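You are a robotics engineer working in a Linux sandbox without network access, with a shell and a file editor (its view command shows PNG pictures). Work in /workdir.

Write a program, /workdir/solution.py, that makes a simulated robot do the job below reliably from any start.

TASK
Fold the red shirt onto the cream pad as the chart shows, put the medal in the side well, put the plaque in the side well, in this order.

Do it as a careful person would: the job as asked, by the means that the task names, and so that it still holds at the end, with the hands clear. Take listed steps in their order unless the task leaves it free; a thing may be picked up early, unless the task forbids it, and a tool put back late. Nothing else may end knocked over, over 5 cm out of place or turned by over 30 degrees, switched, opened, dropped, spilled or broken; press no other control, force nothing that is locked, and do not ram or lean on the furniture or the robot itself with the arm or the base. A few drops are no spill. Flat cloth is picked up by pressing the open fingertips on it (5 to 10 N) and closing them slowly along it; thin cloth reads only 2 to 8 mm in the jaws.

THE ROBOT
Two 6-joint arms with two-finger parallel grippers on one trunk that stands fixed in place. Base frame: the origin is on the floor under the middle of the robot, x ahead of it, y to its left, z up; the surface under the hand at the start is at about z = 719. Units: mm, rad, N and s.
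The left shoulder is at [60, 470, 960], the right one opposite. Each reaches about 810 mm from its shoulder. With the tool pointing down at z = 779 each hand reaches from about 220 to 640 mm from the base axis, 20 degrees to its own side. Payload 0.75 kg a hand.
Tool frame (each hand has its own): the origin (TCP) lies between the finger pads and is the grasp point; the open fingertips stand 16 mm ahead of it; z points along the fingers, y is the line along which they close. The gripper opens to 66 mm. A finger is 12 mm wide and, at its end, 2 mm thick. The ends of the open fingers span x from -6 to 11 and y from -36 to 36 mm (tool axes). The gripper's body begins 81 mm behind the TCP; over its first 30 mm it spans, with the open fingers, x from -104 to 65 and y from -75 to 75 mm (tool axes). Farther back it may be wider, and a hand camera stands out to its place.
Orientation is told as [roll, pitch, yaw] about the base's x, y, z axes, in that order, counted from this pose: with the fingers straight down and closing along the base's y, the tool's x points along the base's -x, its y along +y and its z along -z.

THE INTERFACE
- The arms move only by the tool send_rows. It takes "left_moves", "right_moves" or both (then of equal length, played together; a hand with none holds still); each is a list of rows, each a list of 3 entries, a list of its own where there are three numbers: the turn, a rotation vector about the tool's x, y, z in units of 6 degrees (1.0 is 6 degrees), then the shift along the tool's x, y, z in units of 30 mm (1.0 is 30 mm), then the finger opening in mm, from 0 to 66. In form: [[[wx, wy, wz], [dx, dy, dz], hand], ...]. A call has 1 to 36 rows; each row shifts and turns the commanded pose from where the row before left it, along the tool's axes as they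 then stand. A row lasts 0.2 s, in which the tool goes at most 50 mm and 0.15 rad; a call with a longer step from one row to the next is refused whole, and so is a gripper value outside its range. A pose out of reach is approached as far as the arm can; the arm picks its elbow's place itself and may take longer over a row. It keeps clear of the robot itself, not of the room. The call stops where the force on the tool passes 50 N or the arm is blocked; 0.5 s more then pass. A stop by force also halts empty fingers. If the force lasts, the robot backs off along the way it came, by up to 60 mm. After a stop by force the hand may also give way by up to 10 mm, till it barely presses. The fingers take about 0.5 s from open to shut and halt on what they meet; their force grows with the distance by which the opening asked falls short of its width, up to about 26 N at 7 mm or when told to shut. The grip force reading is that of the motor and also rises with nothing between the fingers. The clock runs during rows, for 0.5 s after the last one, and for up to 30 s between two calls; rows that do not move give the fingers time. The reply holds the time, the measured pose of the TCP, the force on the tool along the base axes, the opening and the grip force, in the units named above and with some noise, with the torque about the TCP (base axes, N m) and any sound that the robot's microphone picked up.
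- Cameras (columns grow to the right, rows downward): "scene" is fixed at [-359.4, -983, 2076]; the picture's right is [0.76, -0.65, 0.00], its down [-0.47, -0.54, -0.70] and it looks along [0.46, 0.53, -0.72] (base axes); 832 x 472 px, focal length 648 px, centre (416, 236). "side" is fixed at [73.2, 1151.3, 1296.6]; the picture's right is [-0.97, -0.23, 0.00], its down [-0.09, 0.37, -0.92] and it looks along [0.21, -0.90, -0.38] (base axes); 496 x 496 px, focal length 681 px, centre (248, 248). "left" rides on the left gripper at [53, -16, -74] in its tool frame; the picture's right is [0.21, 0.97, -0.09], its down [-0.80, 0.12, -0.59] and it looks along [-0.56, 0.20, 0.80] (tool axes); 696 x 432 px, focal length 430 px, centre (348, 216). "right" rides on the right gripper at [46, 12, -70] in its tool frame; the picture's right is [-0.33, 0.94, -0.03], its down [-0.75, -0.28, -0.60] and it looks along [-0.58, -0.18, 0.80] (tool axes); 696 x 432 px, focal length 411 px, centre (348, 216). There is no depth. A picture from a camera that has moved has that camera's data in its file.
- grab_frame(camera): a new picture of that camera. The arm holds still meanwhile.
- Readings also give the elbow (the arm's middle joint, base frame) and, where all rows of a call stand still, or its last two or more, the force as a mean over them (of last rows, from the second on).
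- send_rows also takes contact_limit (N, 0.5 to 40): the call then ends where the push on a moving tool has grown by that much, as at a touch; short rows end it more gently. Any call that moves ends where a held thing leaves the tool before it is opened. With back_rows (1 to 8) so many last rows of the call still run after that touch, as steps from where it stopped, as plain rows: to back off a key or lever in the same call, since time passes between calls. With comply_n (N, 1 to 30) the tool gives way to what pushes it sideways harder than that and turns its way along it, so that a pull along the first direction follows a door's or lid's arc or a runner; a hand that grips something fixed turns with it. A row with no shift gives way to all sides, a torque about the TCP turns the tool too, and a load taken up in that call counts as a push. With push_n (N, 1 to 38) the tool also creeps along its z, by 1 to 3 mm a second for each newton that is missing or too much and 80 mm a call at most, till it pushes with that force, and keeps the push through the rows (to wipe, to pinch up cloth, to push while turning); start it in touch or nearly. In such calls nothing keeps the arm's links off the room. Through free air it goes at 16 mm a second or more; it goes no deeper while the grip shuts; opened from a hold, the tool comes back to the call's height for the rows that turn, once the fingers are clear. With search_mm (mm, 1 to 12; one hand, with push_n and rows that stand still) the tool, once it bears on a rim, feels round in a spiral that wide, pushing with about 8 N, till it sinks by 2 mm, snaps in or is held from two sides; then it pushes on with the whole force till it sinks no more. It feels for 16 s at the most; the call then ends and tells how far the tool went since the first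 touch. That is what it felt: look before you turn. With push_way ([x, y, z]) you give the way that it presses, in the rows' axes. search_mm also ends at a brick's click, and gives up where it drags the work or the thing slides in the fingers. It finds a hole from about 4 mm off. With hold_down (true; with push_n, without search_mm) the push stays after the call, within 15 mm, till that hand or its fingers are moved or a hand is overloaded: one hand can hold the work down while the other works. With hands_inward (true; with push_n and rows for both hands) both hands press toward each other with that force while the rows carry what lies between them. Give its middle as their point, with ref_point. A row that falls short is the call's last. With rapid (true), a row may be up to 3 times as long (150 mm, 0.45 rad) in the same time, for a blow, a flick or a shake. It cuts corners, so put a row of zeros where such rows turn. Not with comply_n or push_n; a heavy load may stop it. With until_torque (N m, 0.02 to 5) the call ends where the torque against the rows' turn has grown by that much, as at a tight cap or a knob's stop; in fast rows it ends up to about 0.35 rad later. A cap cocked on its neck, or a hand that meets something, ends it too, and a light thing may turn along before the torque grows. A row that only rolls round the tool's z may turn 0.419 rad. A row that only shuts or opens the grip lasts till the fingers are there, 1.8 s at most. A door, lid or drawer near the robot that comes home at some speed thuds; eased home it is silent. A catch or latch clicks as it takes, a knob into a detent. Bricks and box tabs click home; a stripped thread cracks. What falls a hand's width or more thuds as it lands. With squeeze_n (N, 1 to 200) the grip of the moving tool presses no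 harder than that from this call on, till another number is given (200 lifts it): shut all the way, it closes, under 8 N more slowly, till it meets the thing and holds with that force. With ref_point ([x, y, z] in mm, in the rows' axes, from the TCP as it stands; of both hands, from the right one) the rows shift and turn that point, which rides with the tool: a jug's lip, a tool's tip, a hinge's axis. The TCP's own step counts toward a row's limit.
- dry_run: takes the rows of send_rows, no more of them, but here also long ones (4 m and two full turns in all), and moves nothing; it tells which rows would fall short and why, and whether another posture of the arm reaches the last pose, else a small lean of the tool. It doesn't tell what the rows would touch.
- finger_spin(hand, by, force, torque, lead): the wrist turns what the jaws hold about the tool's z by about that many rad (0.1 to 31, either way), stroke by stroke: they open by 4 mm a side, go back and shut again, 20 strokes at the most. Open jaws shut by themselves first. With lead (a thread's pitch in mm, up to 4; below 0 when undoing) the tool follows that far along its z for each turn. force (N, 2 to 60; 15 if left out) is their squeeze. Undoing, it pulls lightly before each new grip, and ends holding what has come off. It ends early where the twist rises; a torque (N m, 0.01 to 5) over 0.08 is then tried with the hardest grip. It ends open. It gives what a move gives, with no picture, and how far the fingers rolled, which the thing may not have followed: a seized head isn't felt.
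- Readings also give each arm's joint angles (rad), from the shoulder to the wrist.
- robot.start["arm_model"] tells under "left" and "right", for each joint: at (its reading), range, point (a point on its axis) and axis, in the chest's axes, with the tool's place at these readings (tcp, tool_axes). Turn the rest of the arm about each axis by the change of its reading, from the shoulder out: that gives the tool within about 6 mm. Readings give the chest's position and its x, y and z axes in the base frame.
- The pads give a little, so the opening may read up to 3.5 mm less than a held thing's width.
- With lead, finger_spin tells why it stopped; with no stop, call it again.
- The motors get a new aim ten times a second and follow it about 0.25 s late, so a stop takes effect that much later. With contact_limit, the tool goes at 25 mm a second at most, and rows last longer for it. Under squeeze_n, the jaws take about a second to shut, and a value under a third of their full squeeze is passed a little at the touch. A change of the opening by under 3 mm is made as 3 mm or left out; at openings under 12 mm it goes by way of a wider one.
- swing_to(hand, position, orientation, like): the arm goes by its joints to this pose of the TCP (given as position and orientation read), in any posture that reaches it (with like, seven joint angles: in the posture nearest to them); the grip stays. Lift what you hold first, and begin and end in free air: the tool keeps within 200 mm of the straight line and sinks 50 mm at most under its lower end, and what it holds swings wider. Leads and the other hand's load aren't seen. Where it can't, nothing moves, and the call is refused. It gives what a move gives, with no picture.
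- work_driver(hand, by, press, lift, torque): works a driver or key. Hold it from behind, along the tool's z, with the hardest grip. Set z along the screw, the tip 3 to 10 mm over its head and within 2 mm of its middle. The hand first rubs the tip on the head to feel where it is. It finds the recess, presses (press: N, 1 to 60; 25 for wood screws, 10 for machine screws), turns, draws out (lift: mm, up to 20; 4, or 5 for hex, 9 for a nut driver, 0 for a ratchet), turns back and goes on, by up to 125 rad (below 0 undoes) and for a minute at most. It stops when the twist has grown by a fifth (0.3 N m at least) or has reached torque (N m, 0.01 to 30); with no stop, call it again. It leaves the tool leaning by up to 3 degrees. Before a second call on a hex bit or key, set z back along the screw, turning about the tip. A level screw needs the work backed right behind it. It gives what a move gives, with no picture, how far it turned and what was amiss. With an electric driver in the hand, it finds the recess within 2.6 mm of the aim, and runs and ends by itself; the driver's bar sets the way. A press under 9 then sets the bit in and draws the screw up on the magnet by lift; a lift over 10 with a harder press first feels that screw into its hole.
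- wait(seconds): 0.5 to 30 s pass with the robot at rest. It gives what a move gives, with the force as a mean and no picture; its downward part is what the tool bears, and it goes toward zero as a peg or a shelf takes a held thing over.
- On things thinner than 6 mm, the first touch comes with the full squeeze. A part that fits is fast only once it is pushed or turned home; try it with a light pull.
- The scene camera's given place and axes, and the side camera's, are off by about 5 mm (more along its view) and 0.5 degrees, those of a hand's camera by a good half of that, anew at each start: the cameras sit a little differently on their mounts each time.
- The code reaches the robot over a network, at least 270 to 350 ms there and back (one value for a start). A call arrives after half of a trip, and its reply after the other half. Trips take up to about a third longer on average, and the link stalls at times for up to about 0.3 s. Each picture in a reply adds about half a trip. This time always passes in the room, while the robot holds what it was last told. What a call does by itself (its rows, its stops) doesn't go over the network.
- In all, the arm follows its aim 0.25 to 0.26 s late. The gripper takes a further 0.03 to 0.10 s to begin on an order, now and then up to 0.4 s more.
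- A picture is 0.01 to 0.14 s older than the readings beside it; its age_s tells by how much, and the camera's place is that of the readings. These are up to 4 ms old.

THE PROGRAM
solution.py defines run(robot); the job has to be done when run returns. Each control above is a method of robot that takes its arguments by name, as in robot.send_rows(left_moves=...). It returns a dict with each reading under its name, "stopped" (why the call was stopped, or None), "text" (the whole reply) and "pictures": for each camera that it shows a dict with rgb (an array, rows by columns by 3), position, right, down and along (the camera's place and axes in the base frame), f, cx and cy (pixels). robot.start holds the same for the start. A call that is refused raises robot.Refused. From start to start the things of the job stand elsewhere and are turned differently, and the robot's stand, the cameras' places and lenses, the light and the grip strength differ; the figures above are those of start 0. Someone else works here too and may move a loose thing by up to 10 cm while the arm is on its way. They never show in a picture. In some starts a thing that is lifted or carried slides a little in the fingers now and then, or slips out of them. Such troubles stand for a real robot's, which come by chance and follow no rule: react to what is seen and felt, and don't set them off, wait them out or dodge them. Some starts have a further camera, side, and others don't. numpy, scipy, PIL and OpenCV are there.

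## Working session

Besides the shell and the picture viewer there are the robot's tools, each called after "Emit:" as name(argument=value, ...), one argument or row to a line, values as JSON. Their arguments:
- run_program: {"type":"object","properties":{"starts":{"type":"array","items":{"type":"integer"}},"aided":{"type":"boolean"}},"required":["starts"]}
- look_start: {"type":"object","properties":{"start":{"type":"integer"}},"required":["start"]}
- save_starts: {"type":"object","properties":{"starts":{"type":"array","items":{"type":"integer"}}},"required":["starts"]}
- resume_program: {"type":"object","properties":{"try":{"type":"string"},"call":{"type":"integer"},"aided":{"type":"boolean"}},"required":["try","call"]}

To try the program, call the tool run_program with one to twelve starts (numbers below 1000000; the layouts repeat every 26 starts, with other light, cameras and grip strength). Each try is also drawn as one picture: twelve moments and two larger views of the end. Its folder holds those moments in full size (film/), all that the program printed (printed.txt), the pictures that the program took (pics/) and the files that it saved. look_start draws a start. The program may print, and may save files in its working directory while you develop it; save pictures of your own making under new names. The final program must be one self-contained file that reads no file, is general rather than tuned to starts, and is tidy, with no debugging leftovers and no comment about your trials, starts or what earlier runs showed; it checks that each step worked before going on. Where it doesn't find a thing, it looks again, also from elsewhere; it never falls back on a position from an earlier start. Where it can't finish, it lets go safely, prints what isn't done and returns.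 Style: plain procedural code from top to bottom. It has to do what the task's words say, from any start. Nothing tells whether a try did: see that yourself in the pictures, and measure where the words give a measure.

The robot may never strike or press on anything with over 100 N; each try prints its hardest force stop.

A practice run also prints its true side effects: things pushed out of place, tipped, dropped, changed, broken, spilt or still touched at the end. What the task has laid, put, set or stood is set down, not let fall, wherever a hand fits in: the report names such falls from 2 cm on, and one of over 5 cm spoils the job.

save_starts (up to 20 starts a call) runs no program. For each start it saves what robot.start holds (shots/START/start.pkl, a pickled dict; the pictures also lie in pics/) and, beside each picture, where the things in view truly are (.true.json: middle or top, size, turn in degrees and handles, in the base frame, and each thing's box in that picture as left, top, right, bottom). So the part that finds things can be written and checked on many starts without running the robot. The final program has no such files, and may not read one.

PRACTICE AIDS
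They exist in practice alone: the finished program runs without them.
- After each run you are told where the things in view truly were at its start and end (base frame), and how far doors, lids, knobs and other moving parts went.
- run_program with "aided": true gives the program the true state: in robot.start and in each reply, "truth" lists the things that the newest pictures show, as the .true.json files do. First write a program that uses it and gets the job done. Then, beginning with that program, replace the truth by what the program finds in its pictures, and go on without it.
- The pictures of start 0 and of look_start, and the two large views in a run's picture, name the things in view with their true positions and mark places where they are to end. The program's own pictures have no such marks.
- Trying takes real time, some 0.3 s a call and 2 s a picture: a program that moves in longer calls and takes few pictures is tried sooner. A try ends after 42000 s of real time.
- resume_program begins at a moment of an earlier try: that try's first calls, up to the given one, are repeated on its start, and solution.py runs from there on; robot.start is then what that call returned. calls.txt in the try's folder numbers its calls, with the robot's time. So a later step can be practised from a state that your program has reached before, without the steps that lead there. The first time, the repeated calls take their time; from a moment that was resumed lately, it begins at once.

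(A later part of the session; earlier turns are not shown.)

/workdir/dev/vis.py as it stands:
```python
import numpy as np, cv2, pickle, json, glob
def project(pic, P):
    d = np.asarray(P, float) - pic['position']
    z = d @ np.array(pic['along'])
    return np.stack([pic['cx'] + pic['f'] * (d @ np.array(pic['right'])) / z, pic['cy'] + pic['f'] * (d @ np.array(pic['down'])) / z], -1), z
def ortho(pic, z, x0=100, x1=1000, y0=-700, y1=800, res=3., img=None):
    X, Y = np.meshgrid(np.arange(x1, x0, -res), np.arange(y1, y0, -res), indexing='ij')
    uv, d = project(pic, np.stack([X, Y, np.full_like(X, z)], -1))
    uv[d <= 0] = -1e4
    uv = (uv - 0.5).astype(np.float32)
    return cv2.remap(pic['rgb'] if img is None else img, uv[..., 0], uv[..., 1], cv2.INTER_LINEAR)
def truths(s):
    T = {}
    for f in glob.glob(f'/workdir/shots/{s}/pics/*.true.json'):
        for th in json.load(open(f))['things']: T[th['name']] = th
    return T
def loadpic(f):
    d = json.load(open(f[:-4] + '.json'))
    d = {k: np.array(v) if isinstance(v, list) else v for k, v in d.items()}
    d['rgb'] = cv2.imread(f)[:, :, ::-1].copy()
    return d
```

```bash
cd /workdir && cat dev/h.py dev/e.sh dev/ed.py dev/build.sh; cat dev/mock.py; python3 dev/h.py 044 'square|tow|centre' 8 250; sh dev/e.sh 044 'half|hem|square|packet|onpad'
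```

```text
# h.py runs stage-regex cols size : cropped mosaics (auto scale) of the see_cloth groups whose stage matches
exec(open('/workdir/dev/load.py').read())
import re
a=sys.argv; ims=[]; S=int(a[4])
for r in runs(a[1]):
    L=load(r); G=[]; last=None
    for s in L['shots']:
        if 'see_cloth' in s['stage']:
            if last is None or last['stage']!=s['stage'] or s['n']-last['n']>4: G.append([])
            G[-1].append(s); last=s
        else: last=None
    G=[g for g in G if re.search(a[2],g[0]['stage'])]
    for g in eval('G['+(a[5] if len(a)>5 else ':')+']'):
        t=g[-1]['truth'].get('red shirt'); WORLD.update(g[-1]['world']); P=TOP[cloth_map(g,10)[0]]
        if not len(P): continue
        c=(P.min(0)+P.max(0))/2; half=max(np.ptp(P,axis=0).max()/2+15,160); h=35 if into(WORLD['pad'],c)[1]>-150 else 8
        m=Map(g,c-half,c+half-.01,2*half/S,h).poly(out_of(WORLD['pad'],PAD))
        if t: m.dots(t['own_corners']+[t['neck']])
        ims.append(m.lab('%d #%d %s'%(L['start'],g[-1]['n'],g[0]['stage'].split('/')[0][:12])))
montage(ims,int(a[3])); print(len(ims))
# e.sh run [regex]: key lines and the end of crashed logs
for d in $(ls -d /workdir/runs/$1* | sort -t t -k3 -n); do echo "== ${d##*/} $(grep -o ' r[0-9]* ' $d/out.txt | tail -1)"; [ -n "$2" ] && grep -E "^($2)" $d/out.txt | sed 's/\.0\b//g; s/, /,/g; s/  */ /g' | cut -c1-200; grep -q Traceback $d/out.txt && (grep -B2 -m1 Traceback $d/out.txt | head -2 | cut -c1-260; grep -v '^$' $d/out.txt | tail -1 | cut -c1-200); done; true
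class Ed:
    def __init__(s,name): s.p='/workdir/src/'+name+'.py' if '/' not in name else '/workdir/'+name; s.s=open(s.p).read()
    def __enter__(s): return s
    def __exit__(s,e,*a):
        if e is None: open(s.p,'w').write(s.s.rstrip('\n')+'\n')
    def rep(s,a,b):
        assert a in s.s,a; s.s=s.s.replace(a,b)
    def span(s,name):
        i=s.s.index('\ndef '+name+'(')+1; j=s.s.find('\n\n\n',i); return i,(j if j>0 else len(s.s))
    def fn(s,name,text):
        i,j=s.span(name); s.s=s.s[:i]+text.strip('\n')+s.s[j:] if text else s.s[:i]+s.s[j+3:]
    def after(s,name,text):
        i,j=s.span(name); s.s=s.s[:j].rstrip('\n')+'\n\n\n'+text.strip('\n')+s.s[j:]
    def cut(s,a,b,text):
        i=s.s.index(a); j=s.s.index(b,i); s.s=s.s[:i]+text+s.s[j:]
cd /workdir; cat $(ls src/*.py | grep -v z_run) ${1:-src/z_run.py} dev/hooks.py > solution.py; python3 -m py_compile solution.py && python3 -m pyflakes solution.py 2>/dev/null; wc -l solution.py
# kinematic mock: checks code paths, reach, arm gap, deck gap on the surveyed layouts
exec(open('/workdir/dev/load.py').read())
import traceback
VERB='-v' in sys.argv
def say(*a):
    if VERB: print('   ',*a)
def truth_corners(): return np.zeros((5,2))
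def shirt_truth(): return ''
exec(open('/workdir/tmp/main.py').read())
M={}
def names(): return [f.name for f in traceback.extract_stack()]
def top_stage(): return [n for n in names() if n not in ('<module>','run','attempt','do_job')][0]
def note(k,v):
    key=(top_stage(),k); M['worst'][key]=min(M['worst'].get(key,1e9),v)
class Robot:
    class Refused(Exception): pass
    def __init__(s):
        s.p={h:(rest(h)[0]-rest(h)[1]@TIP,rest(h)[1]) for h in HANDS}; s.w={h:66 for h in HANDS}; s.start=s.read()
    def read(s):
        r=dict(stopped=None,t=0)
        for h in HANDS:
            q=inverse(h,(s.p[h][0]+s.p[h][1]@TIP,s.p[h][1]))[0]; tcp,R=forward(h,q+sag(h,q))[:2]
            tcp=tcp+UP*max(WORLD['z']+2-(tcp+R@TIP)[2],0)
            r.update({h+'_position':tcp,h+'_orientation':Rotation.from_matrix(R@DOWN).as_euler('xyz'),h+'_gripper_width':max(s.w[h],52 if 'carry_block' in names() else 3),h+'_grip_force':0,h+'_force':[0,0,0]})
        return r
    def grab_frame(s,**k): pass
    def send_rows(s,rapid=False,**k):
        n=len(k.get('left_moves') or k.get('right_moves')); M['rows']+=n; M['calls']+=1
        for i in range(n):
            for h in HANDS:
                if h+'_moves' in k:
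                    w,d,g=k[h+'_moves'][i]; f=3 if rapid else 1
                    if np.linalg.norm(d)*30>50*f or np.linalg.norm(w)*.1047>.15*f or not 0<=g<=66: raise s.Refused('row %d %s %s %s'%(i,h,w,d))
                    p,R=s.p[h]; s.p[h]=p+R@np.array(d)*30,R@rot(np.radians(6)*np.array(w)); s.w[h]=g
            P={h:(s.p[h][0]+s.p[h][1]@TIP,s.p[h][1]) for h in HANDS}
            note('gap',arm_gap({h:inverse(h,P[h])[0] for h in HANDS})-12); note('deck',min(deck_gap(P[h]) for h in HANDS))
        return s.read()
wr0=within_reach
def within_reach(hand,pose,spare=.06):
    r=wr0(hand,pose,spare); note('short '+hand,4-np.linalg.norm(r[0]-pose[0])); return r
def begin(robot):
    STATE.update(robot=robot,readings=robot.start)
    for h in HANDS: ARM[h]['error']=np.zeros(12); synchronise(h,66.)
def survey(): pass
def photograph(hand): return dict(hand=hand)
def cloth_shift(*a): return np.zeros(2)
def fit_box(s,f): return f
def poly(frame,pts):
    m=np.zeros(TOP.shape[:2],np.uint8); cv2.fillPoly(m,[np.round((out_of(np.array(frame),pts)-TOP[0,0])/2)[:,::-1].astype(np.int32)],1); return m>0
def wrapfn(n,after):
    f=globals()[n]
    def g(*a,**k):
        r=f(*a,**k); after(r,*a); return r
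    g.__code__=g.__code__.replace(co_name='attempt'); globals()[n]=g
def shoved(r,hand,a,b,*_): M['heap'][:2]+=b-a; M['frame']=np.r_[b,WORLD['pad'][2]]
wrapfn('shove',shoved)
for n in ('lay_by_sleeves','lay_and_fold_near_side','fold_far_side','turn_strip','fold_in_half','fold_one_hand'): wrapfn(n,lambda r,*a: M.update(frame=r))
def cloth_map(shots,height):
    st=top_stage()
    if st in('take_sleeves',):
        c=poly(M['heap'],[[0,0],[-60,-35],[-100,-120],[-30,-205],[40,-205],[105,-120],[45,-50]] if 'see_cloth' in names() else [[62,-158],[-25,-152],[-80,0],[70,0]])
    elif st in('turn_back_collar','lay_and_fold_near_side','lay_by_sleeves'):
        top=[[-53,-356],[-92,-275],[-92,-170],[-53,-90]]
        M['turned']=st!='lay_by_sleeves'
        c=poly(M['frame'],[[0,18],[85,-28],[78,-70],[325,-72],[325,-372],[78,-375],[85,-417],[0,-463]]+top)
    elif st=='fold_far_side': c=poly(M['frame'],[[0,0],[236,0],[238,-252],[280,-245],[328,-330],[220,-383],[142,-422],[38,-422],[0,-404]])
    elif st in('turn_strip','fold_in_half','fold_one_hand'): c=poly(M['frame'],rectangle(-208,208,-93,93))
    elif st in('tow_onto_pad','square_up'): c=poly(M['frame'],rectangle(-108,108,-95,95))
    else: c=poly(WORLD['pad']+[12,5,.1]*np.array(M.pop('off',0)),rectangle(-108,108,-95,95))
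    return c,c&False
def find_block(shot,name,near,radius): return WORLD[name]
for r in runs(sys.argv[1] if len(sys.argv)>1 and sys.argv[1]!='-v' else '039'):
    L=loadcal(r); T=L['truth']; sh=T['red shirt']; A=np.array(sh['own_corners'][3][:2]); M.clear()
    M.update(worst={},rows=0,calls=0,off=1,heap=np.r_[A,heading(A-sh['centre'][:2])-QUARTER+.08])
    for n in FACES: t=T[n]; WORLD[n]=np.r_[t['centre'][:2],np.radians(t['yaw'])+QUARTER*(t['size'][0]<t['size'][1])]
    def LAYOUT(): return L['start']%26
    try: run(Robot())
    except Exception as x: print('FAIL',x,[(f.name,f.lineno) for f in traceback.extract_tb(x.__traceback__)][-3:])
    print(L['start'],'calls',M['calls'],'rows',M['rows'],{' '.join(k):int(v) for k,v in M['worst'].items() if v<0},flush=True)
32
== 044_start0  r1956 
half [462.13 -31.4 0.92] [369.2 178.18] [[181,40],[161,-26],[-158,46],[-130,-51],[-101,-27]]
hem 39.60097765832296 start -169.75428335525112 [[37,73],[20,19],[-18,-29],[-76,-30],[-75,-7]]
square [432.82 -28.04 0.83] [173.53 186.16] [[48,49],[37,-5],[53,-39],[33,-46],[5,-27]]
square [438.75 -31.38 0.04] [173.39 179.14] [[41,52],[33,-3],[50,-35],[33,-45],[3,-29]]
packet [439.21 -32.11 0.09] [172.58 178.95] [[43,50],[33,-4],[48,-37],[31,-46],[1,-28]]
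onpad [ -5. -113.9] 35.523383298111106 [185.16 227.59] [[45,60],[34,-108],[21,-251],[11,-211],[4,-182]]
== 044_start1  r2366 
half [466.97 -22.13 1. ] [388.01 186.84] [[184,30],[171,-72],[-158,28],[-133,-57],[-151,-18]]
hem 24.00657616274742 start -187.43449515399038 [[25,65],[21,-44],[-48,-70],[-108,-35],[-100,-6]]
square [421.45 -52.88 1.02] [181.34 199.95] [[73,37],[68,-69],[61,-57],[75,-14],[48,-27]]
square [429.92 -49.53 0.24] [180.45 195.96] [[76,32],[70,-70],[63,-57],[76,-17],[48,-30]]
packet [433.22 -45.1 0.13] [182.9 196.23] [[78,31],[72,-70],[64,-58],[77,-18],[49,-30]]
onpad [ -4.67 -20.97] -22.34535401010209 [182.89 208.92] [[73,38],[59,-101],[48,-100],[68,-23],[54,-64]]
== 044_start3  r2031 
half [468.27 -91.4 0.78] [369.05 185.77] [[187,42],[169,-35],[-151,35],[-117,-50],[-82,-21]]
hem 79.5254615004142 start -165.6123974015798 [[87,55],[73,3],[-21,34],[-13,-31],[-22,-5]]
square [489.63 -51.71 0.63] [188.3 184.19] [[38,46],[33,-7],[109,14],[39,-35],[7,-15]]
square [444.1 -55.97 0.29] [185.22 184.95] [[39,49],[35,-6],[111,14],[42,-34],[10,-15]]
packet [445.93 -53.81 0.27] [188.69 186.3 ] [[38,48],[33,-7],[109,15],[41,-35],[9,-16]]
onpad [ 1.44 -104.61] 38.38817227376523 [189.89 234.64] [[43,48],[54,-135],[109,-225],[36,-193],[23,-151]]
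== 044_start5  r 
REFUSED row 5 steps farther than a row can; nothing moved
#23 t41 r59 park_blocks/carry_block/swing | r [ 321 -256  329] e[0 0 1] F[2 0 2] w66.0 | l [332 420 288] e[2 0 1] F[ 2 -1  1] w66.0 
<run_path>.Trouble: a move was refused: row 5 steps farther than a row can; nothing moved
== 044_start7  r2406 
half [463.82 -20.29 1.03] [391.02 179.09] [[184,22],[177,-44],[-145,47],[-140,-41],[-163,-21]]
hem 20.508114680680904 start -187.53805303069782 [[30,57],[28,-4],[-29,-72],[-65,14],[-85,-9]]
square [423.56 -43.82 0.95] [184.57 189.01] [[67,33],[70,-18],[58,-60],[91,10],[87,-11]]
square [393.29 -40.71 0.36] [185.57 180.55] [[64,30],[63,-22],[51,-67],[88,7],[82,-15]]
packet [381.8 -38.84 0.09] [180.53 183.07] [[64,30],[60,-21],[53,-66],[87,8],[79,-12]]
onpad [ 4.01 -80.26] -17.761691649055496 [202.2 266.47] [[59,27],[58,-145],[-18,-223],[58,-113],[57,-161]]
== 044_start10  r2312 
half [483.55 -32.57 0.85] [394.61 175.1 ] [[186,30],[157,-54],[-121,52],[-129,-40],[-191,-30]]
hem 27.30300536577255 start -187.8256167383982 [[50,49],[39,-37],[-57,-44],[-54,73],[-124,-15]]
square [454.05 -52.15 0.9 ] [206.9 192.97] [[84,34],[68,-36],[38,-18],[51,47],[44,-25]]
square [518.69 -21.4 0.51] [198.18 190.1 ] [[86,35],[71,-41],[39,-19],[54,48],[72,-28]]
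packet [522.39 -16.35 0.52] [198.85 188.65] [[86,35],[72,-41],[39,-19],[54,48],[73,-28]]
onpad [ 8.72 13.89] 10.886198107485686 [193.47 157.98] [[97,23],[71,-35],[64,19],[81,46],[89,-3]]
== 044_start17  r 
#70 shot 25 right take_sleeves S [[419,9,727],[496,15,727],[578,-125,733],[419,226,899],[549,126,727]] top 911
B [  50.16 -159.31] [106.45  -5.04] [[-65.0, 14.0], [11.0, -1.0], [53.0, -157.0], [-7.0, 223.0], [92.0, 92.0]]
<run_path>.Trouble: a place to grip is out of reach
== 044_start20  r2116 
half [456.72 -35.23 1.02] [365.78 202.25] [[160,48],[139,-73],[-173,22],[-140,-25],[-118,-18]]
hem 37.89063955464795 start -178.88456203728185 [[32,79],[29,-56],[-57,20],[-34,18],[-78,-8]]
square [429.07 -53.05 1.12] [168.01 219.34] [[64,61],[47,-73],[49,-2],[53,7],[17,-25]]
square [438.61 -48.93 0.01] [174.39 215.9 ] [[66,54],[44,-77],[49,-10],[54,2],[15,-30]]
packet [440.32 -47.17 -0.05] [169.52 217.89] [[69,55],[46,-77],[51,-9],[56,2],[17,-30]]
onpad [43.07 6.86] -10.31324031235479 [212.59 184.45] [[81,1],[68,-34],[112,-33],[116,15],[82,-43]]
== 044_start22  r2020 
half1 [ 387.43 -138.73 1.51] [378.52 183.04] [[172,55],[175,-94],[-110,69],[-122,-45],[-174,-52]]
hem 119.26220777279855 start -170.998167304802 [[131,59],[137,-108],[45,65],[37,-44],[4,-46]]
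square [398.53 -69.9 1.59] [173.94 206.19] [[72,61],[63,-107],[65,72],[55,-45],[60,-42]]
square [422.92 -78.35 0.54] [175.8 206.65] [[74,65],[74,-94],[65,73],[58,-42],[56,-39]]
packet [426.09 -75.27 -0.02] [170.48 204.61] [[77,63],[70,-97],[70,72],[56,-44],[54,-44]]
onpad [17.83 -7.51] -9.167324722093142 [197.09 164.71] [[86,55],[52,-50],[100,59],[76,-51],[103,-48]]
== 044_start24  r2198 
half [487.67 -37.7 0.86] [373.21 168.51] [[180,46],[153,-39],[-168,6],[-129,-52],[-95,-25]]
hem 26.603961974380752 start -170.3888300109322 [[34,88],[18,-3],[-42,16],[-82,-19],[-79,-8]]
square [459.49 -41.44 0.74] [166.45 198.65] [[56,65],[42,-20],[60,-12],[22,-38],[1,-26]]
square [497.5 -41. 0. ] [169. 198.] [[56,65],[38,-20],[56,-12],[20,-39],[-3,-27]]
packet [496.97 -40.22 0.02] [167.87 198.12] [[57,63],[39,-22],[57,-14],[20,-40],[-3,-28]]
onpad [ 4.43 -99.04] -22.91831180523291 [165.82 270.33] [[54,81],[45,-95],[59,-233],[9,-212],[0,-177]]
```

View /workdir/tmp/m.png

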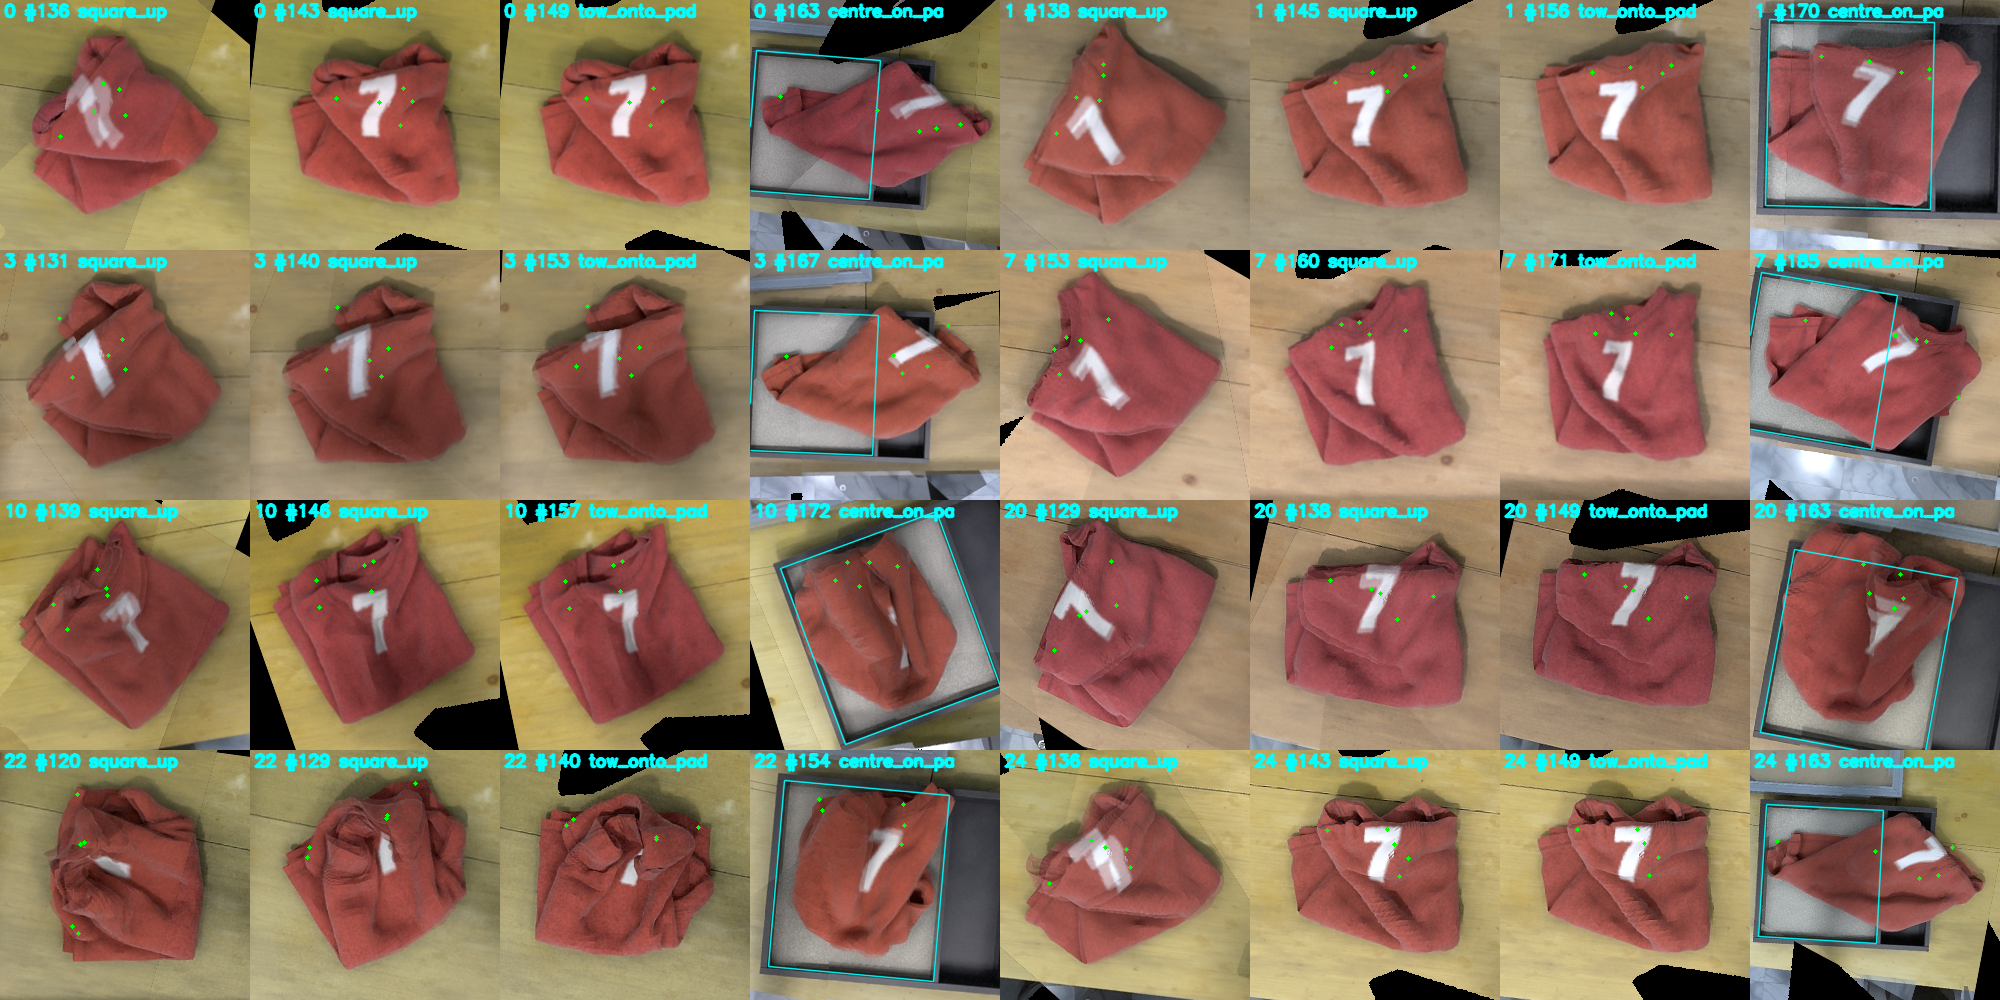

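```bash
cd /workdir && ls runs | sed 's/_start.*//' | uniq -c | tail -12 | tr '\n' ';'; python3 dev/h.py 040 'lay_and|fold_far' 8 250; cp tmp/m.png tmp/m1.png; python3 dev/h.py 041 'lay_and|fold_far' 8 250; cp tmp/m.png tmp/m2.png; diff <(sed -n '/^def lay_by_sleeves/,/^def straight_side/p' tmp/f_cloth_v1.py) <(sed -n '/^def lay_by_sleeves/,/^def straight_side/p' src/f_cloth.py); cat dev/load.py
```

```text
      1 033;      1 034;      1 035;      1 036;      1 037;      1 038;     12 039;      6 040;      6 041;      6 042;      8 043;     10 044;6
2,5c2,5
<     """Shake the shirt out by its sleeves and lay it down, hem first, with its left side in reach of both hands."""
<     hem_y = min(190, box_edge(600) - 60)
<     hem = np.array([60 + np.sqrt(635 ** 2 - (470 - hem_y) ** 2), hem_y])
<     end = np.array([max(270, table_edge(100) + 40), min(hem_y - 58, 110)])
---
>     """Shake the shirt out and lay it down, hem first, with its left side in reach of both hands."""
>     hem_y = min(190, box_edge(600) - 50)
>     hem = np.array([60 + np.sqrt(650 ** 2 - (470 - hem_y) ** 2), hem_y])
>     end = np.array([max(270, table_edge(100) + 30), min(hem_y - 58, 110)])
7c7,9
<     frame = np.r_[end, np.clip(heading(hem - end) + 0.27, 0.45, 0.7)]
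---
>     while np.linalg.norm(hem - end) < 325 and heading(hem - end) < 0.45:
>         end[1] -= 5
>     frame = np.r_[end, max(heading(hem - end) + 0.25, 0.45)]
9a12
>     rise, span = {125: (48, 352), 165: (66, 318)}[V('r')]
11,13c14,17
<     def both(x, height):
<         return {hand: at(hand, out_of(frame, [x, y]), height, frame[2] - SIDE[hand] * QUARTER, 0.0, 0.3)
<                 for hand, y in zip(HANDS, (0, -SPAN))}
---
>     def both(x, height, slope):
>         places = {'left': (x, 0, height), 'right': (x - rise * np.cos(slope), -span, height + rise * np.sin(slope))}
>         return {hand: at(hand, out_of(frame, place), place[2], frame[2] - SIDE[hand] * QUARTER, 0.0, 0.3)
>                 for hand, place in places.items()}
15,16c19,20
<     move({'left': at('left', out_of(frame, [150, 50]), 330, frame[2] / 2 - QUARTER, 0.0, 0.3),
<           'right': at('right', out_of(frame, [50, -270]), 280, frame[2] / 2 + QUARTER, 0.0, 0.3)}, both(150, 400))
---
>     move({'left': at('left', out_of(frame, [120, 30]), 300, frame[2] / 2 - QUARTER, 0.0, 0.3),
>           'right': at('right', out_of(frame, [70, -230]), 280, frame[2] / 2 + QUARTER, 0.0, 0.3)}, both(150, 390, QUARTER))
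18c22,23
<     move(both(300 - short, 370), both(270 - short, 290), both(50 - short / 4, 40), both(0, 15))
---
>     STATE['robot'].grab_frame(camera='scene')  #DEV
>     move(both(310 - short, 365, QUARTER), both(280 - short, 290, 1.3), both(50 - short / 4, 40, 0.5), both(0, 15, 0))
23a29,39
> def see_spread(laid):
>     """Map of the spread shirt, the tips of its left and right sleeves, and its left hem corner."""
>     cloth = see_cloth(out_of(laid, [160, -60]), laid[2])
>     points = TOP[cloth]
>     along = into(laid, points)[:, 0]
>     if (along < 70).sum() < 100 or (along > 150).sum() < 2000:
>         raise Trouble('the shirt does not lie spread')
>     return (cloth, outmost(points[along < 70], laid[2] + 1.8), outmost(points[along < 70], laid[2] - 1.9),
>             outmost(points[along > 150], laid[2] + 0.9))
> 
> 
39,47c55,58
<     cloth = see_cloth(out_of(laid, [160, -60]), laid[2])
<     points = TOP[cloth]
<     local = into(laid, points)
<     sleeve = outmost(points[local[:, 0] < 60], laid[2] + 1.9)
<     corner = outmost(points[local[:, 0] > 150], laid[2] + 0.9)
<     say('A,C', sleeve, corner, truth_corners()[[3, 0]])  #DEV
<     grips = {'left': edge_grip('left', cloth, corner + turned([-18, -14], laid[2]), laid[2]),
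<              'right': edge_grip('right', cloth, sleeve + turned([8, -18], laid[2]), laid[2] - 0.45)}
<     pinch(grips, cloth)
---
>     cloth, sleeve, _, corner = see_spread(laid)
>     say('A,C', sleeve, corner, truth_corners()[[3, 0]].tolist())  #DEV
>     pinch({'left': edge_grip('left', cloth, corner + turned([-18, -14], laid[2]), laid[2]),
>            'right': edge_grip('right', cloth, sleeve + turned([8, -18], laid[2]), laid[2] - 0.45)}, cloth)
51,52c62
<     yaws = {hand: yaw_of(aim(hand)) for hand in HANDS}
<     yaws = {hand: laid[2] + wrap(yaw - laid[2]) for hand, yaw in yaws.items()}
---
>     yaws = {hand: laid[2] + wrap(yaw_of(aim(hand)) - laid[2]) for hand in HANDS}
54,55c64,65
<     def both(left, right, twist=0.0, share=1.0, opening=0.0):
<         return {hand: at(hand, out_of(frame, place[:2]), place[2], yaws[hand] + turn * share - twist * (hand == 'right'), opening, 0.3)
---
>     def both(left, right, share=1.0, opening=0.0):
>         return {hand: at(hand, out_of(frame, place[:2]), place[2], yaws[hand] + turn * share, opening, 0.3)
58,59c68,69
<     def side(left_x, left_height, right_x, right_height, twist=0.0, opening=0.0):
<         return both((left_x, -16, left_height), (right_x, -16 - SIDE_LENGTH, right_height), twist, 1.0, opening)
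---
>     def side(left_x, left_height, right_x, right_height, opening=0.0):
>         return both((left_x, -16, left_height), (right_x, -16 - SIDE_LENGTH, right_height), 1.0, opening)
61,63c71,72
<     start = [into(frame, aim(hand)[0][:2] + turned(shift, laid[2])) for hand, shift in zip(HANDS, ([-30, -30], [0, -70]))]
<     move(both((*start[0], 140), (*start[1], 70), 0, 0), both((210, 10, 400), (37, -228, 275), 0.9, 0.5),
<          both((130, -10, 540), (122, -274, 360), 2.0), side(260, 460, 260, 497, 3.0))
---
>     start = [into(frame, aim(hand)[0][:2] + turned([0, inward], laid[2])) for hand, inward in zip(HANDS, (-30, -70))]
>     move(both((*start[0], 70), (*start[1], 140), 0), both((250, 20, 270), (98, -245, 350), 0.5), side(260, 420, 260, 505))
66,67c75
<     move(side(340, 450, 390, 497, 3.0), side(320, 400, 345, 457, 3.0), side(100, 155, 100, 237, 3.0),
<          side(45, 95, 40, 182, 2.6), side(-12, 45, -78, 112, 0.8))
---
>     move(side(380, 410, 390, 497), side(340, 370, 345, 457), side(45, 100, 40, 187), side(-20, 52, -78, 118))
69,71c77,78
<     move(side(0, 36, -45, 85, 0.2), side(22, 34, 15, 82), side(42, 26, 70, 58), side(54, 16, 108, 28), side(58, 11, 116, 13),
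<          side(58, 11, 116, 13, 0, 20.0), side(60, 18, 131, 13, 0, 20.0), side(62, 35, 156, 16, 0, 20.0),
<          side(62, 90, 156, 90, 0, 20.0))
---
>     move(side(-4, 42, -45, 90), side(22, 40, 15, 86), side(44, 30, 72, 60), side(58, 17, 112, 29), side(62, 11, 120, 13),
>          side(62, 11, 120, 13, 20.0), side(64, 18, 135, 13, 20.0), side(66, 35, 160, 16, 20.0), side(66, 90, 160, 90, 20.0))
import glob, pickle, sys, time, json
for f in sorted(glob.glob('/workdir/src/*.py')): exec(compile(open(f).read(), f, 'exec'))
np.set_printoptions(precision=1, suppress=True, linewidth=200)
def load(run):
    L = pickle.load(open(run + '/log.pkl', 'rb'))
    for s in L['shots']: s['rgb'] = cv2.imdecode(s['rgb'], 1)
    ARM.clear(); ARM.update(L['arm']); WORLD.clear(); WORLD.update(L['world']); L['start'] = int(run.split('start')[-1])
    return L
def runs(pat): return sorted(sum([glob.glob(f'/workdir/runs/{p}' + ('' if 'start' in p else '_*')) for p in pat.split(',')], []), key=lambda r: (r.split('_start')[0], int(r.split('start')[-1])))
def label(im, t): cv2.putText(im, str(t), (4, 16), 0, 0.55, (0, 255, 255), 2, cv2.LINE_AA); return im
def montage(ims, c, name='/workdir/tmp/m.png'):
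    ims = list(ims)
    while len(ims) % c: ims.append(0 * ims[0])
    cv2.imwrite(name, np.vstack([np.hstack(ims[i:i + c]) for i in range(0, len(ims), c)])[:, :, ::-1])
def loadcal(r):
    L=load(r); A,W=pickle.load(open(r+'/cal.pkl','rb')); ARM.update(A); WORLD.update(W); return L
class Map:
    def __init__(s,shots,lo,hi,step,height=0):
        s.P=grid(lo,hi,step); s.hi=s.P[-1,-1]; s.step=step; a=0; w=1e-6
        for sh in shots:
            k=from_above(sh,ARM[sh['hand']]['clear'].astype(np.float32),s.P,height)[...,None]
            a=a+k*from_above(sh,(sh['rgb']/ARM[sh['hand']]['cast']).astype(np.float32),s.P,height); w=w+k
        s.im=(255*np.clip(a/w/200,0,1)**.8).astype(np.uint8)[::-1,::-1].copy()
    def px(s,p): return np.round((s.hi-np.asarray(p,float)[...,:2])/s.step)[...,::-1].astype(np.int32)
    def poly(s,p,c=(0,255,255),closed=True): cv2.polylines(s.im,[s.px(p).reshape(-1,1,2).copy()],closed,c,1,cv2.LINE_AA); return s
    def dots(s,ps,c=(0,255,0),r=2):
        for p in s.px(np.atleast_2d(ps)): cv2.circle(s.im,tuple(int(v) for v in p),r,c,-1)
        return s
    def lab(s,t): return label(s.im,t)Traceback (most recent call last):
  File "/workdir/dev/h.py", line 20, in <module>
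    montage(ims,int(a[3])); print(len(ims))
    ~~~~~~~^^^^^^^^^^^^^^^
  File "<string>", line 14, in montage
    return _nx.concatenate(arrs, 0, dtype=dtype, casting=casting)
           ~~~~~~~~~~~~~~~^^^^^^^^^^^^^^^^^^^^^^^^^^^^^^^^^^^^^^^
ValueError: need at least one array to concatenate
```

```bash
cd /workdir && python3 dev/h.py 040,042,043 'turn_back|lay_and|fold_far' 8 250; sh dev/e.sh 040 | cut -c1-200;  sh dev/e.sh 042 | cut -c1-200
```

```text
28
== 040_start0  r 
== 040_start3  r 
== 040_start7  r 
 [ -3.05 148.63]
 [-11.34 129.75]]
<run_path>.Trouble: a place to grip is out of reach
== 040_start17  r 
 [  -0.38  136.12]
 [  72.73   90.11]]
<run_path>.Trouble: a place to grip is out of reach
== 040_start20  r 
 [  87.38 -296.79]
 [ 133.12 -349.91]]
<run_path>.Trouble: a place to grip is out of reach
== 040_start24  r 
 [   0.47  141.36]
 [  68.8    93.3 ]]
<run_path>.Trouble: a place to grip is out of reach
== 042_start0  r 
== 042_start3  r 
== 042_start7  r 
#44 t75 r85 park_blocks/carry_block/move | r [ 240 -204   35] e[-4 -3 -7] F[ 0 -2  1] w65.6 
#45 t77 r86 park_blocks/carry_block/move | r [ 241 -200   27] e[0 0 0] F[2 0 6] w65.6 {'stops so far': '1, the hardest at 55 N', 'stopped in row 2 (right hand)': "the force on the tool passed its limi
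<run_path>.Trouble: a move was stopped: stopped in row 2 (right hand): the force on the tool passed its limit at 55 N (the readings are from after the stop) (hand on the robot's body); the commanded p
== 042_start17  r 
REFUSED row 1 steps farther than a row can; nothing moved
#81 t142 r562 lay_and_fold_near_side/move | l [304  59   1] e[11 15  8] F[-8 20 27] w12.2 | r [566 -54 184] e[ 3 -2 -1] F[-6 -5 -2] w2.3 
<run_path>.Trouble: a move was refused: row 1 steps farther than a row can; nothing moved
== 042_start20  r 
#30 t58 r73 park_blocks/carry_block/move | r [ 358 -364   25] e[ 2 -1  0] F[ 1  1 -3] w52.2 
#31 t60 r75 park_blocks/carry_block/swing | r [ 270 -515   23] e[0 0 0] F[ 1  0 -2] w34.5 {'stopped in row 5 (right hand)': 'the held thing left the tool; the commanded pose is now the measured one'}
<run_path>.Trouble: a move was stopped: stopped in row 5 (right hand): the held thing left the tool; the commanded pose is now the measured one
== 042_start24  r 
REFUSED row 1 steps farther than a row can; nothing moved
#77 t130 r460 lay_and_fold_near_side/move | l [329 -52   9] e[ 3 -7  7] F[ 4 -5  1] w4.3 | r [563 -41 184] e[ 4 -1 -1] F[-5 -4 -1] w2.7 
<run_path>.Trouble: a move was refused: row 1 steps farther than a row can; nothing moved
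```

View /workdir/tmp/m.png

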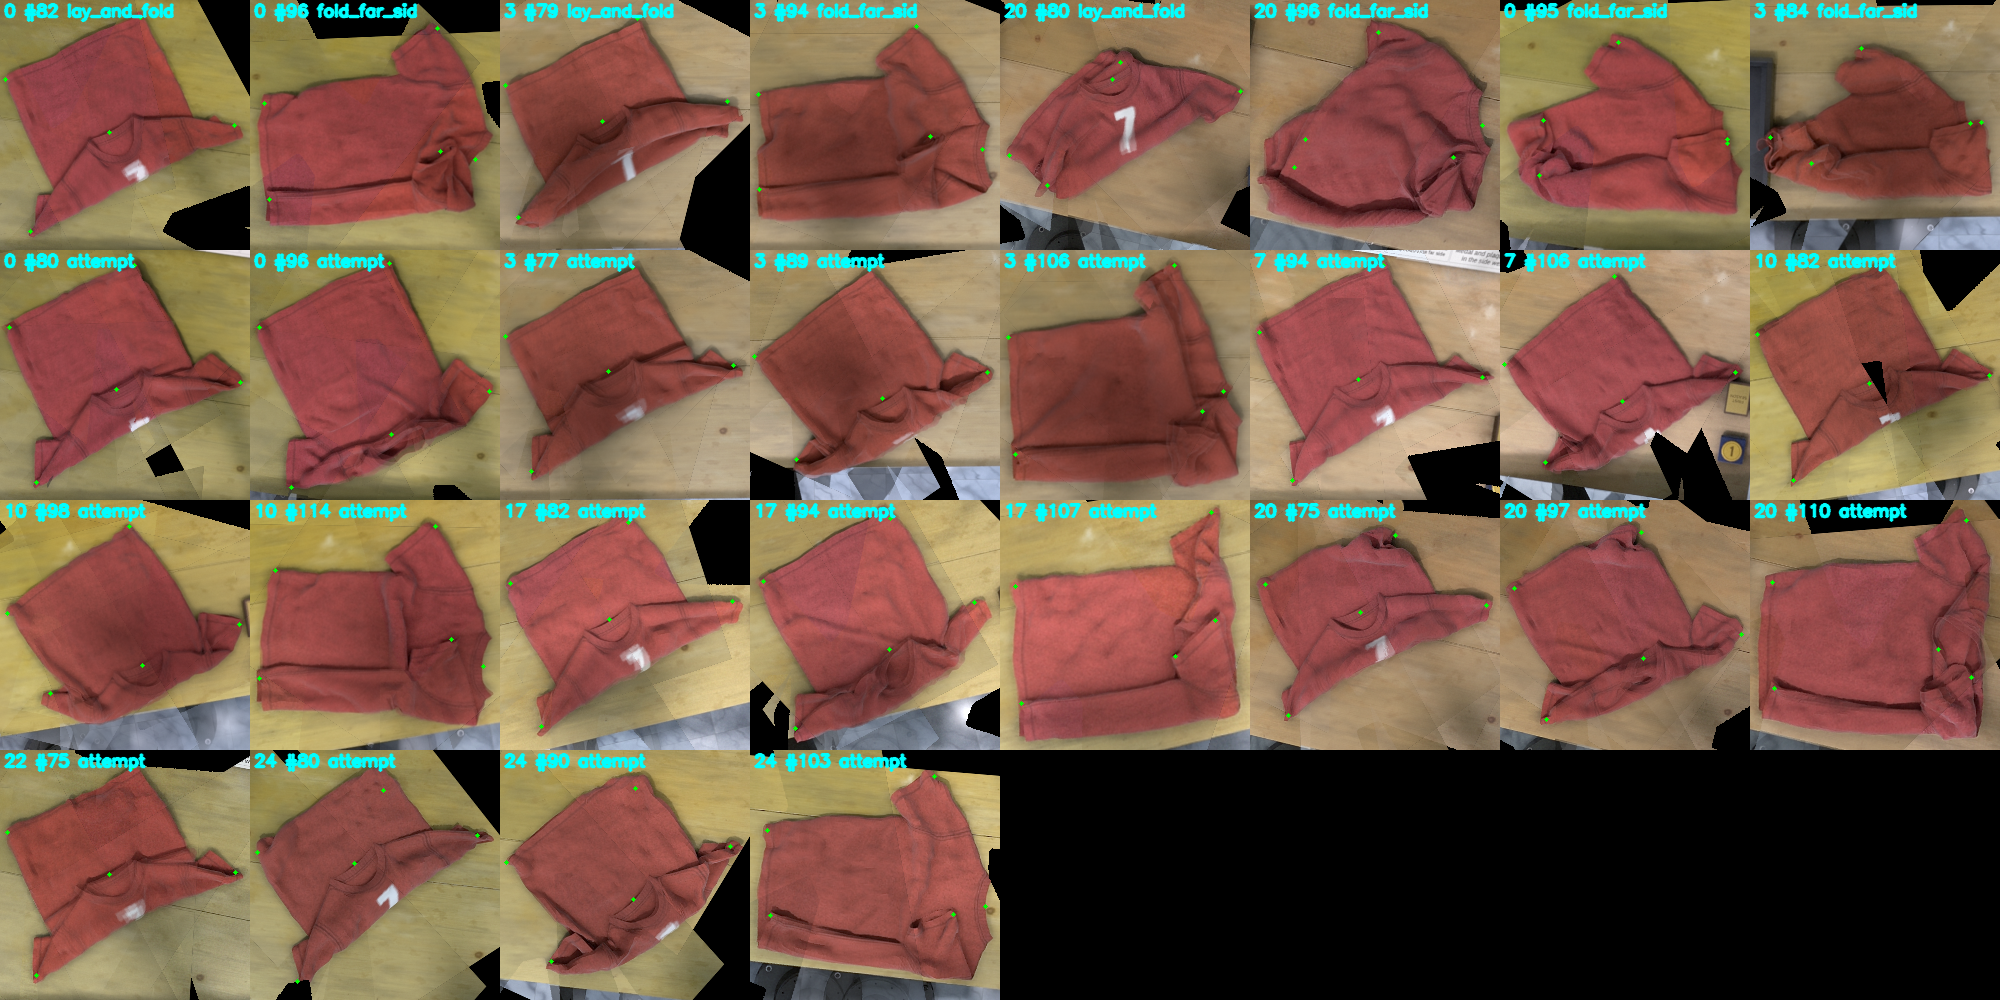

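```bash
cd /workdir && python3 dev/h.py 043 'tow|centre' 6 320 ':2'; sed -n '/^def tow_onto_pad/,/^def centre/p' tmp/g_pack_v1.py; sh dev/e.sh 043 'packet|onpad' | cut -c1-150; cat dev/lay.py; python3 dev/lay.py
```

```text
10
def tow_onto_pad(packet):
    """Lift the folded shirt by its left edge and draw it over the well onto the pad."""
    see_box()
    pad = WORLD['pad']
    cloth, packet, size = see_folded(packet, 18.0)
    say('packet', packet, size, into(packet, truth_corners()).round().tolist())  #DEV
    swing({'right': rest('right')})
    if VARIANT():
        grip = edge_grip('left', cloth, out_of(packet, [0, size[1] / 2 - 20]), packet[2], 45.0, 15.0, 0.4, 0.0)
    else:
        grip = edge_grip('left', cloth, out_of(packet, [20 - size[0] / 2, size[1] / 2 - 30]), packet[2] - QUARTER - 0.3, 50.0, 12.0, 0.4, 0.0)
    pinch({'left': grip}, cloth)
    held, yaw = into(packet, aim('left')[0]), yaw_of(aim('left')) - packet[2]
    way = out_of(pad, held - unit(held) * (230 if VARIANT() else 150))
    end = out_of(pad, held)
    move({'left': at('left', aim('left')[0], 70, yaw + packet[2], 0.0, 0.1)}, {'left': at('left', way, 80, yaw + pad[2], 0.0, 0.1)}, step=20)
    STATE['robot'].grab_frame(camera='scene')  #DEV
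    check_hold(['left'])
    move({'left': at('left', (way + 3 * end) / 4, 65, yaw + pad[2], 0.0, 0.1)}, {'left': at('left', end, PAD_TOP + 14, yaw + pad[2], 0.0, 0.1)}, step=20)
    check_hold(['left'])
    let_go(['left'])


def centre_on_pad():
== 043_start0  r 
#96 shot 34 left attempt/lay_and_fold_near_side/see_spread/see_cloth/look S [[565,150,728],[697,-118,725],[433,-325,730],[235,84,731],[345,-122,743]] 
A,C [238.22  91.78] [566.57 154.86] [[235.0, 84.0], [565.0, 150.0]]
<run_path>.Trouble: a place to grip is out of reach
== 043_start3  r2167 
packet [496.75 9.84 0.74] [169.92 182.21] [[78,63],[100,-68],[-5,37],[37,-19],[12,-53]]
onpad [-19.96 -68.61] 40.1070456591577 [231.58 213.62] [[66,-125],[-14,-199],[-0,2],[38,-7],[43,-46]]
onpad [-12.3 -39.41] 33.804509912718636 [229.38 204.49] [[66,-100],[-8,-167],[27,33],[53,14],[65,-20]]
onpad [ 2.54 -14.55] 26.929016371148755 [225.31 204.27] [[71,-82],[-9,-141],[48,53],[72,34],[82,-2]]
== 043_start7  r 
REFUSED row 1 steps farther than a row can; nothing moved
#117 t214 r1091 attempt/lay_and_fold_near_side/move | l [596 121 250] e[0 0 0] F[-5 -3  1] w2.2 | r [404 -66 353] e[-150  105 -152] F[ 0 -1 -5] w2.6 {
<run_path>.Trouble: a move was refused: row 1 steps farther than a row can; nothing moved
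== 043_start10  r2237 
packet [501.52 44.7 -0.52] [151.34 203.66] [[-37,107],[54,80],[-5,-55],[30,-65],[47,-4]]
onpad [ 4.7 -65.79] 24.064227395494633 [151.91 209.83] [[-43,-69],[15,-59],[2,-108],[44,-96],[16,-48]]
onpad [ 2.16 -57.41] 28.0749319614104 [159.19 197.42] [[-44,-69],[17,-60],[3,-100],[31,-61],[11,-31]]
onpad [ 1.18 -48.17] 30.93972093706452 [164.98 184.18] [[-44,-66],[18,-57],[4,-84],[26,-29],[5,-21]]
== 043_start17  r2203 
packet [484.12 43.88 0.46] [168.38 178.05] [[45,41],[28,1],[74,15],[45,-28],[-9,-12]]
onpad [ 10.76 -109.14] 16.61577605879393 [189.89 225.86] [[82,-136],[5,-223],[124,-189],[66,-7],[-7,-27]]
onpad [ 9.18 -8.94] 8.02140913183157 [170.11 228.23] [[73,-47],[2,-116],[101,-107],[75,74],[-6,53]]
onpad [ 1.44 14.79] -30.36676314193362 [140.5 294.77] [[72,-46],[1,-112],[99,-105],[115,98],[-6,54]]
#230 t425 r2203 put_in_well/seek_block/look/swing | l [440 177 328] e[ 1 -2  0] F[ 2 -2  0] w66.1 
#231 shot 69 left put_in_well/seek_block/look S [[441,500,733],[399,429,763],[501,463,736],[442,654,744],[339,575,750]] top 789
<run_path>.Trouble: the medal is not seen
== 043_start20  r2259 
packet [510.65 42.01 0.43] [182.76 196.58] [[70,8],[83,-45],[37,40],[30,10],[11,-50]]
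onpad [-22.32 -19.15] -15.469860468532202 [176.2 206.76] [[48,-35],[52,-86],[29,7],[22,-14],[-24,-77]]
onpad [-17.09 -16.93] -13.750987083139732 [176.97 210.38] [[55,-31],[57,-83],[35,11],[33,-5],[-7,-71]]
onpad [-12.06 -13.79] -9.167324722093142 [168.82 214.82] [[59,-27],[62,-80],[40,17],[41,3],[19,-66]]
== 043_start22  r 
#83 t162 r838 attempt/turn_back_collar/pinch | l [ 380 -107    7] e[ 4 -4  7] F[-2  3  3] w2.0 
#84 t165 r875 attempt/turn_back_collar/move | l [ 262 -164   15] e[-1 -1  1] F[-2  6  1] w0.0 | r [ 352 -338   12] e[-1  0 -2] F[0 0 1] w3.8 
<run_path>.Trouble: the shirt slipped out of the fingers
== 043_start24  r2126 
packet [546.25 70.06 0.54] [192.9 174.08] [[96,44],[91,-86],[-77,-34],[-15,-33],[-50,-48]]
onpad [-11.7 -42.26] -34.377467707849384 [202.19 174.16] [[54,-44],[89,-137],[-61,-54],[-7,-54],[21,-115]]
onpad [ 0.52 -28.32] -17.761691649055496 [209.62 172.45] [[55,-41],[97,-130],[-60,-54],[0,-38],[46,-73]]
onpad [ 4.68 -23.98] -18.334649444186322 [211.79 170.08] [[55,-41],[98,-130],[-60,-54],[-1,-33],[50,-56]]
import sys; sys.path.insert(0,'/workdir/dev')
from vis import *
np.set_printoptions(precision=0,suppress=True)
ims=[]
for s in range(26):
    T=truths(s); z=(T.get('plaque') or T['medal'])['foot_top_z'][0]
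    f=lambda n:(np.array((T[n].get('centre') or T[n].get('top'))[:2]+[T[n].get('yaw',0)]).astype(int).tolist()) if n in T else None
    print(s,'z',z,'box',f('shadow box'),'well',f('side well'),'heap',f('red shirt')[:2],'medal',f('medal'),'plaque',f('plaque'),'chart',f('folding chart'))
    st=pickle.load(open(f'/workdir/shots/{s}/start.pkl','rb'))
    im=ortho(st['pictures']['scene'],z,100,1000,-800,850,4.6)[:,:,::-1].copy(); im=(255*(im/255.)**.7).astype(np.uint8)
    for y in(470,-470): cv2.circle(im,(int((850-y)/4.6),int(940/4.6)),int(710/4.6),(255,255,0),1)
    cv2.putText(im,str(s),(4,18),0,0.6,(0,255,255),2); ims.append(im)
while len(ims)%5: ims.append(0*im)
cv2.imwrite('/workdir/tmp/m.png',np.vstack([np.hstack(ims[i:i+5]) for i in range(0,len(ims),5)]))
0 z 719.0 box [434, 399, -94] well [426, 289, -94] heap [338, -97] medal [260, -348, -116] plaque [420, -305, 114] chart [847, -248, -98]
1 z 720.0 box None well [427, 333, -92] heap [354, -26] medal [426, -229, -90] plaque [267, -283, 63] chart None
2 z 726.0 box [506, 402, -101] well [485, 293, -101] heap [407, -23] medal [433, -235, -121] plaque [283, -255, 167] chart None
3 z 727.0 box [389, 278, -92] well [385, 168, -92] heap [361, -196] medal [348, -421, -106] plaque [464, -389, -51] chart None
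4 z 721.0 box None well [343, 331, -86] heap [380, 11] medal [336, -367, -87] plaque [427, -358, -157] chart None
5 z 713.0 box None well [491, 334, -103] heap [400, 58] medal [268, -232, -74] plaque [396, -284, -86] chart None
6 z 726.0 box [339, 520, -85] well [348, 410, -85] heap [445, 117] medal [609, -136, -73] plaque [501, -168, 25] chart None
7 z 716.0 box [411, 568, -99] well [393, 459, -99] heap [350, 160] medal [244, -200, -119] plaque [400, -154, 161] chart None
8 z 725.0 box [392, 461, -89] well [395, 351, -89] heap [399, -20] medal [324, -254, -107] plaque [437, -257, -157] chart None
9 z 711.0 box [443, 366, -86] well [452, 256, -86] heap [448, 23] medal [394, -269, -99] plaque [561, -321, 158] chart None
10 z 712.0 box [374, 514, -70] well [412, 411, -70] heap [467, 54] medal [409, -233, -64] plaque [588, -181, 99] chart None
11 z 721.0 box None well [435, 284, -97] heap [326, -104] medal [304, -270, -99] plaque [424, -330, 145] chart None
12 z 728.0 box [495, 450, -100] well [476, 341, -100] heap [414, 35] medal [425, -251, -93] plaque [254, -218, -84] chart None
13 z 722.0 box None well [365, 305, -81] heap [410, -79] medal [380, -294, -61] plaque [498, -309, 19] chart None
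14 z 720.0 box [337, 382, -87] well [342, 272, -87] heap [363, -75] medal [281, -328, -106] plaque [407, -362, -106] chart None
15 z 710.0 box [384, 377, -99] well [366, 268, -99] heap [347, -97] medal [306, -320, -64] plaque [422, -371, 28] chart None
16 z 727.0 box None well [475, 309, -95] heap [462, 2] medal [363, -279, -119] plaque [519, -271, -77] chart None
17 z 725.0 box None well [402, 383, -73] heap [491, 34] medal [444, -271, -47] plaque [649, -212, 84] chart None
18 z 720.0 box [422, 410, -82] well [437, 300, -82] heap [459, 51] medal [453, -220, -133] plaque [556, -277, 9] chart None
19 z 722.0 box [353, 363, -79] well [375, 255, -79] heap [385, -39] medal [324, -362, -65] plaque [514, -314, 79] chart None
20 z 713.0 box None well [519, 235, -101] heap [392, -164] medal [351, -366, -94] plaque [482, -394, 78] chart None
21 z 724.0 box None well [423, 246, -100] heap [364, -192] medal [275, -448, -125] plaque [399, -482, -171] chart None
22 z 725.0 box [442, 284, -95] well [433, 174, -95] heap [394, -115] medal [222, -353, -83] plaque [333, -424, 118] chart None
23 z 719.0 box [370, 356, -77] well [394, 248, -77] heap [425, -92] medal [405, -309, -74] plaque [514, -296, -66] chart None
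24 z 713.0 box None well [562, 307, -93] heap [517, 45] medal [389, -242, -114] plaque [538, -277, -96] chart None
25 z 720.0 box None well [437, 274, -108] heap [360, -56] medal [331, -306, -104] plaque [408, -311, 161] chart None
```

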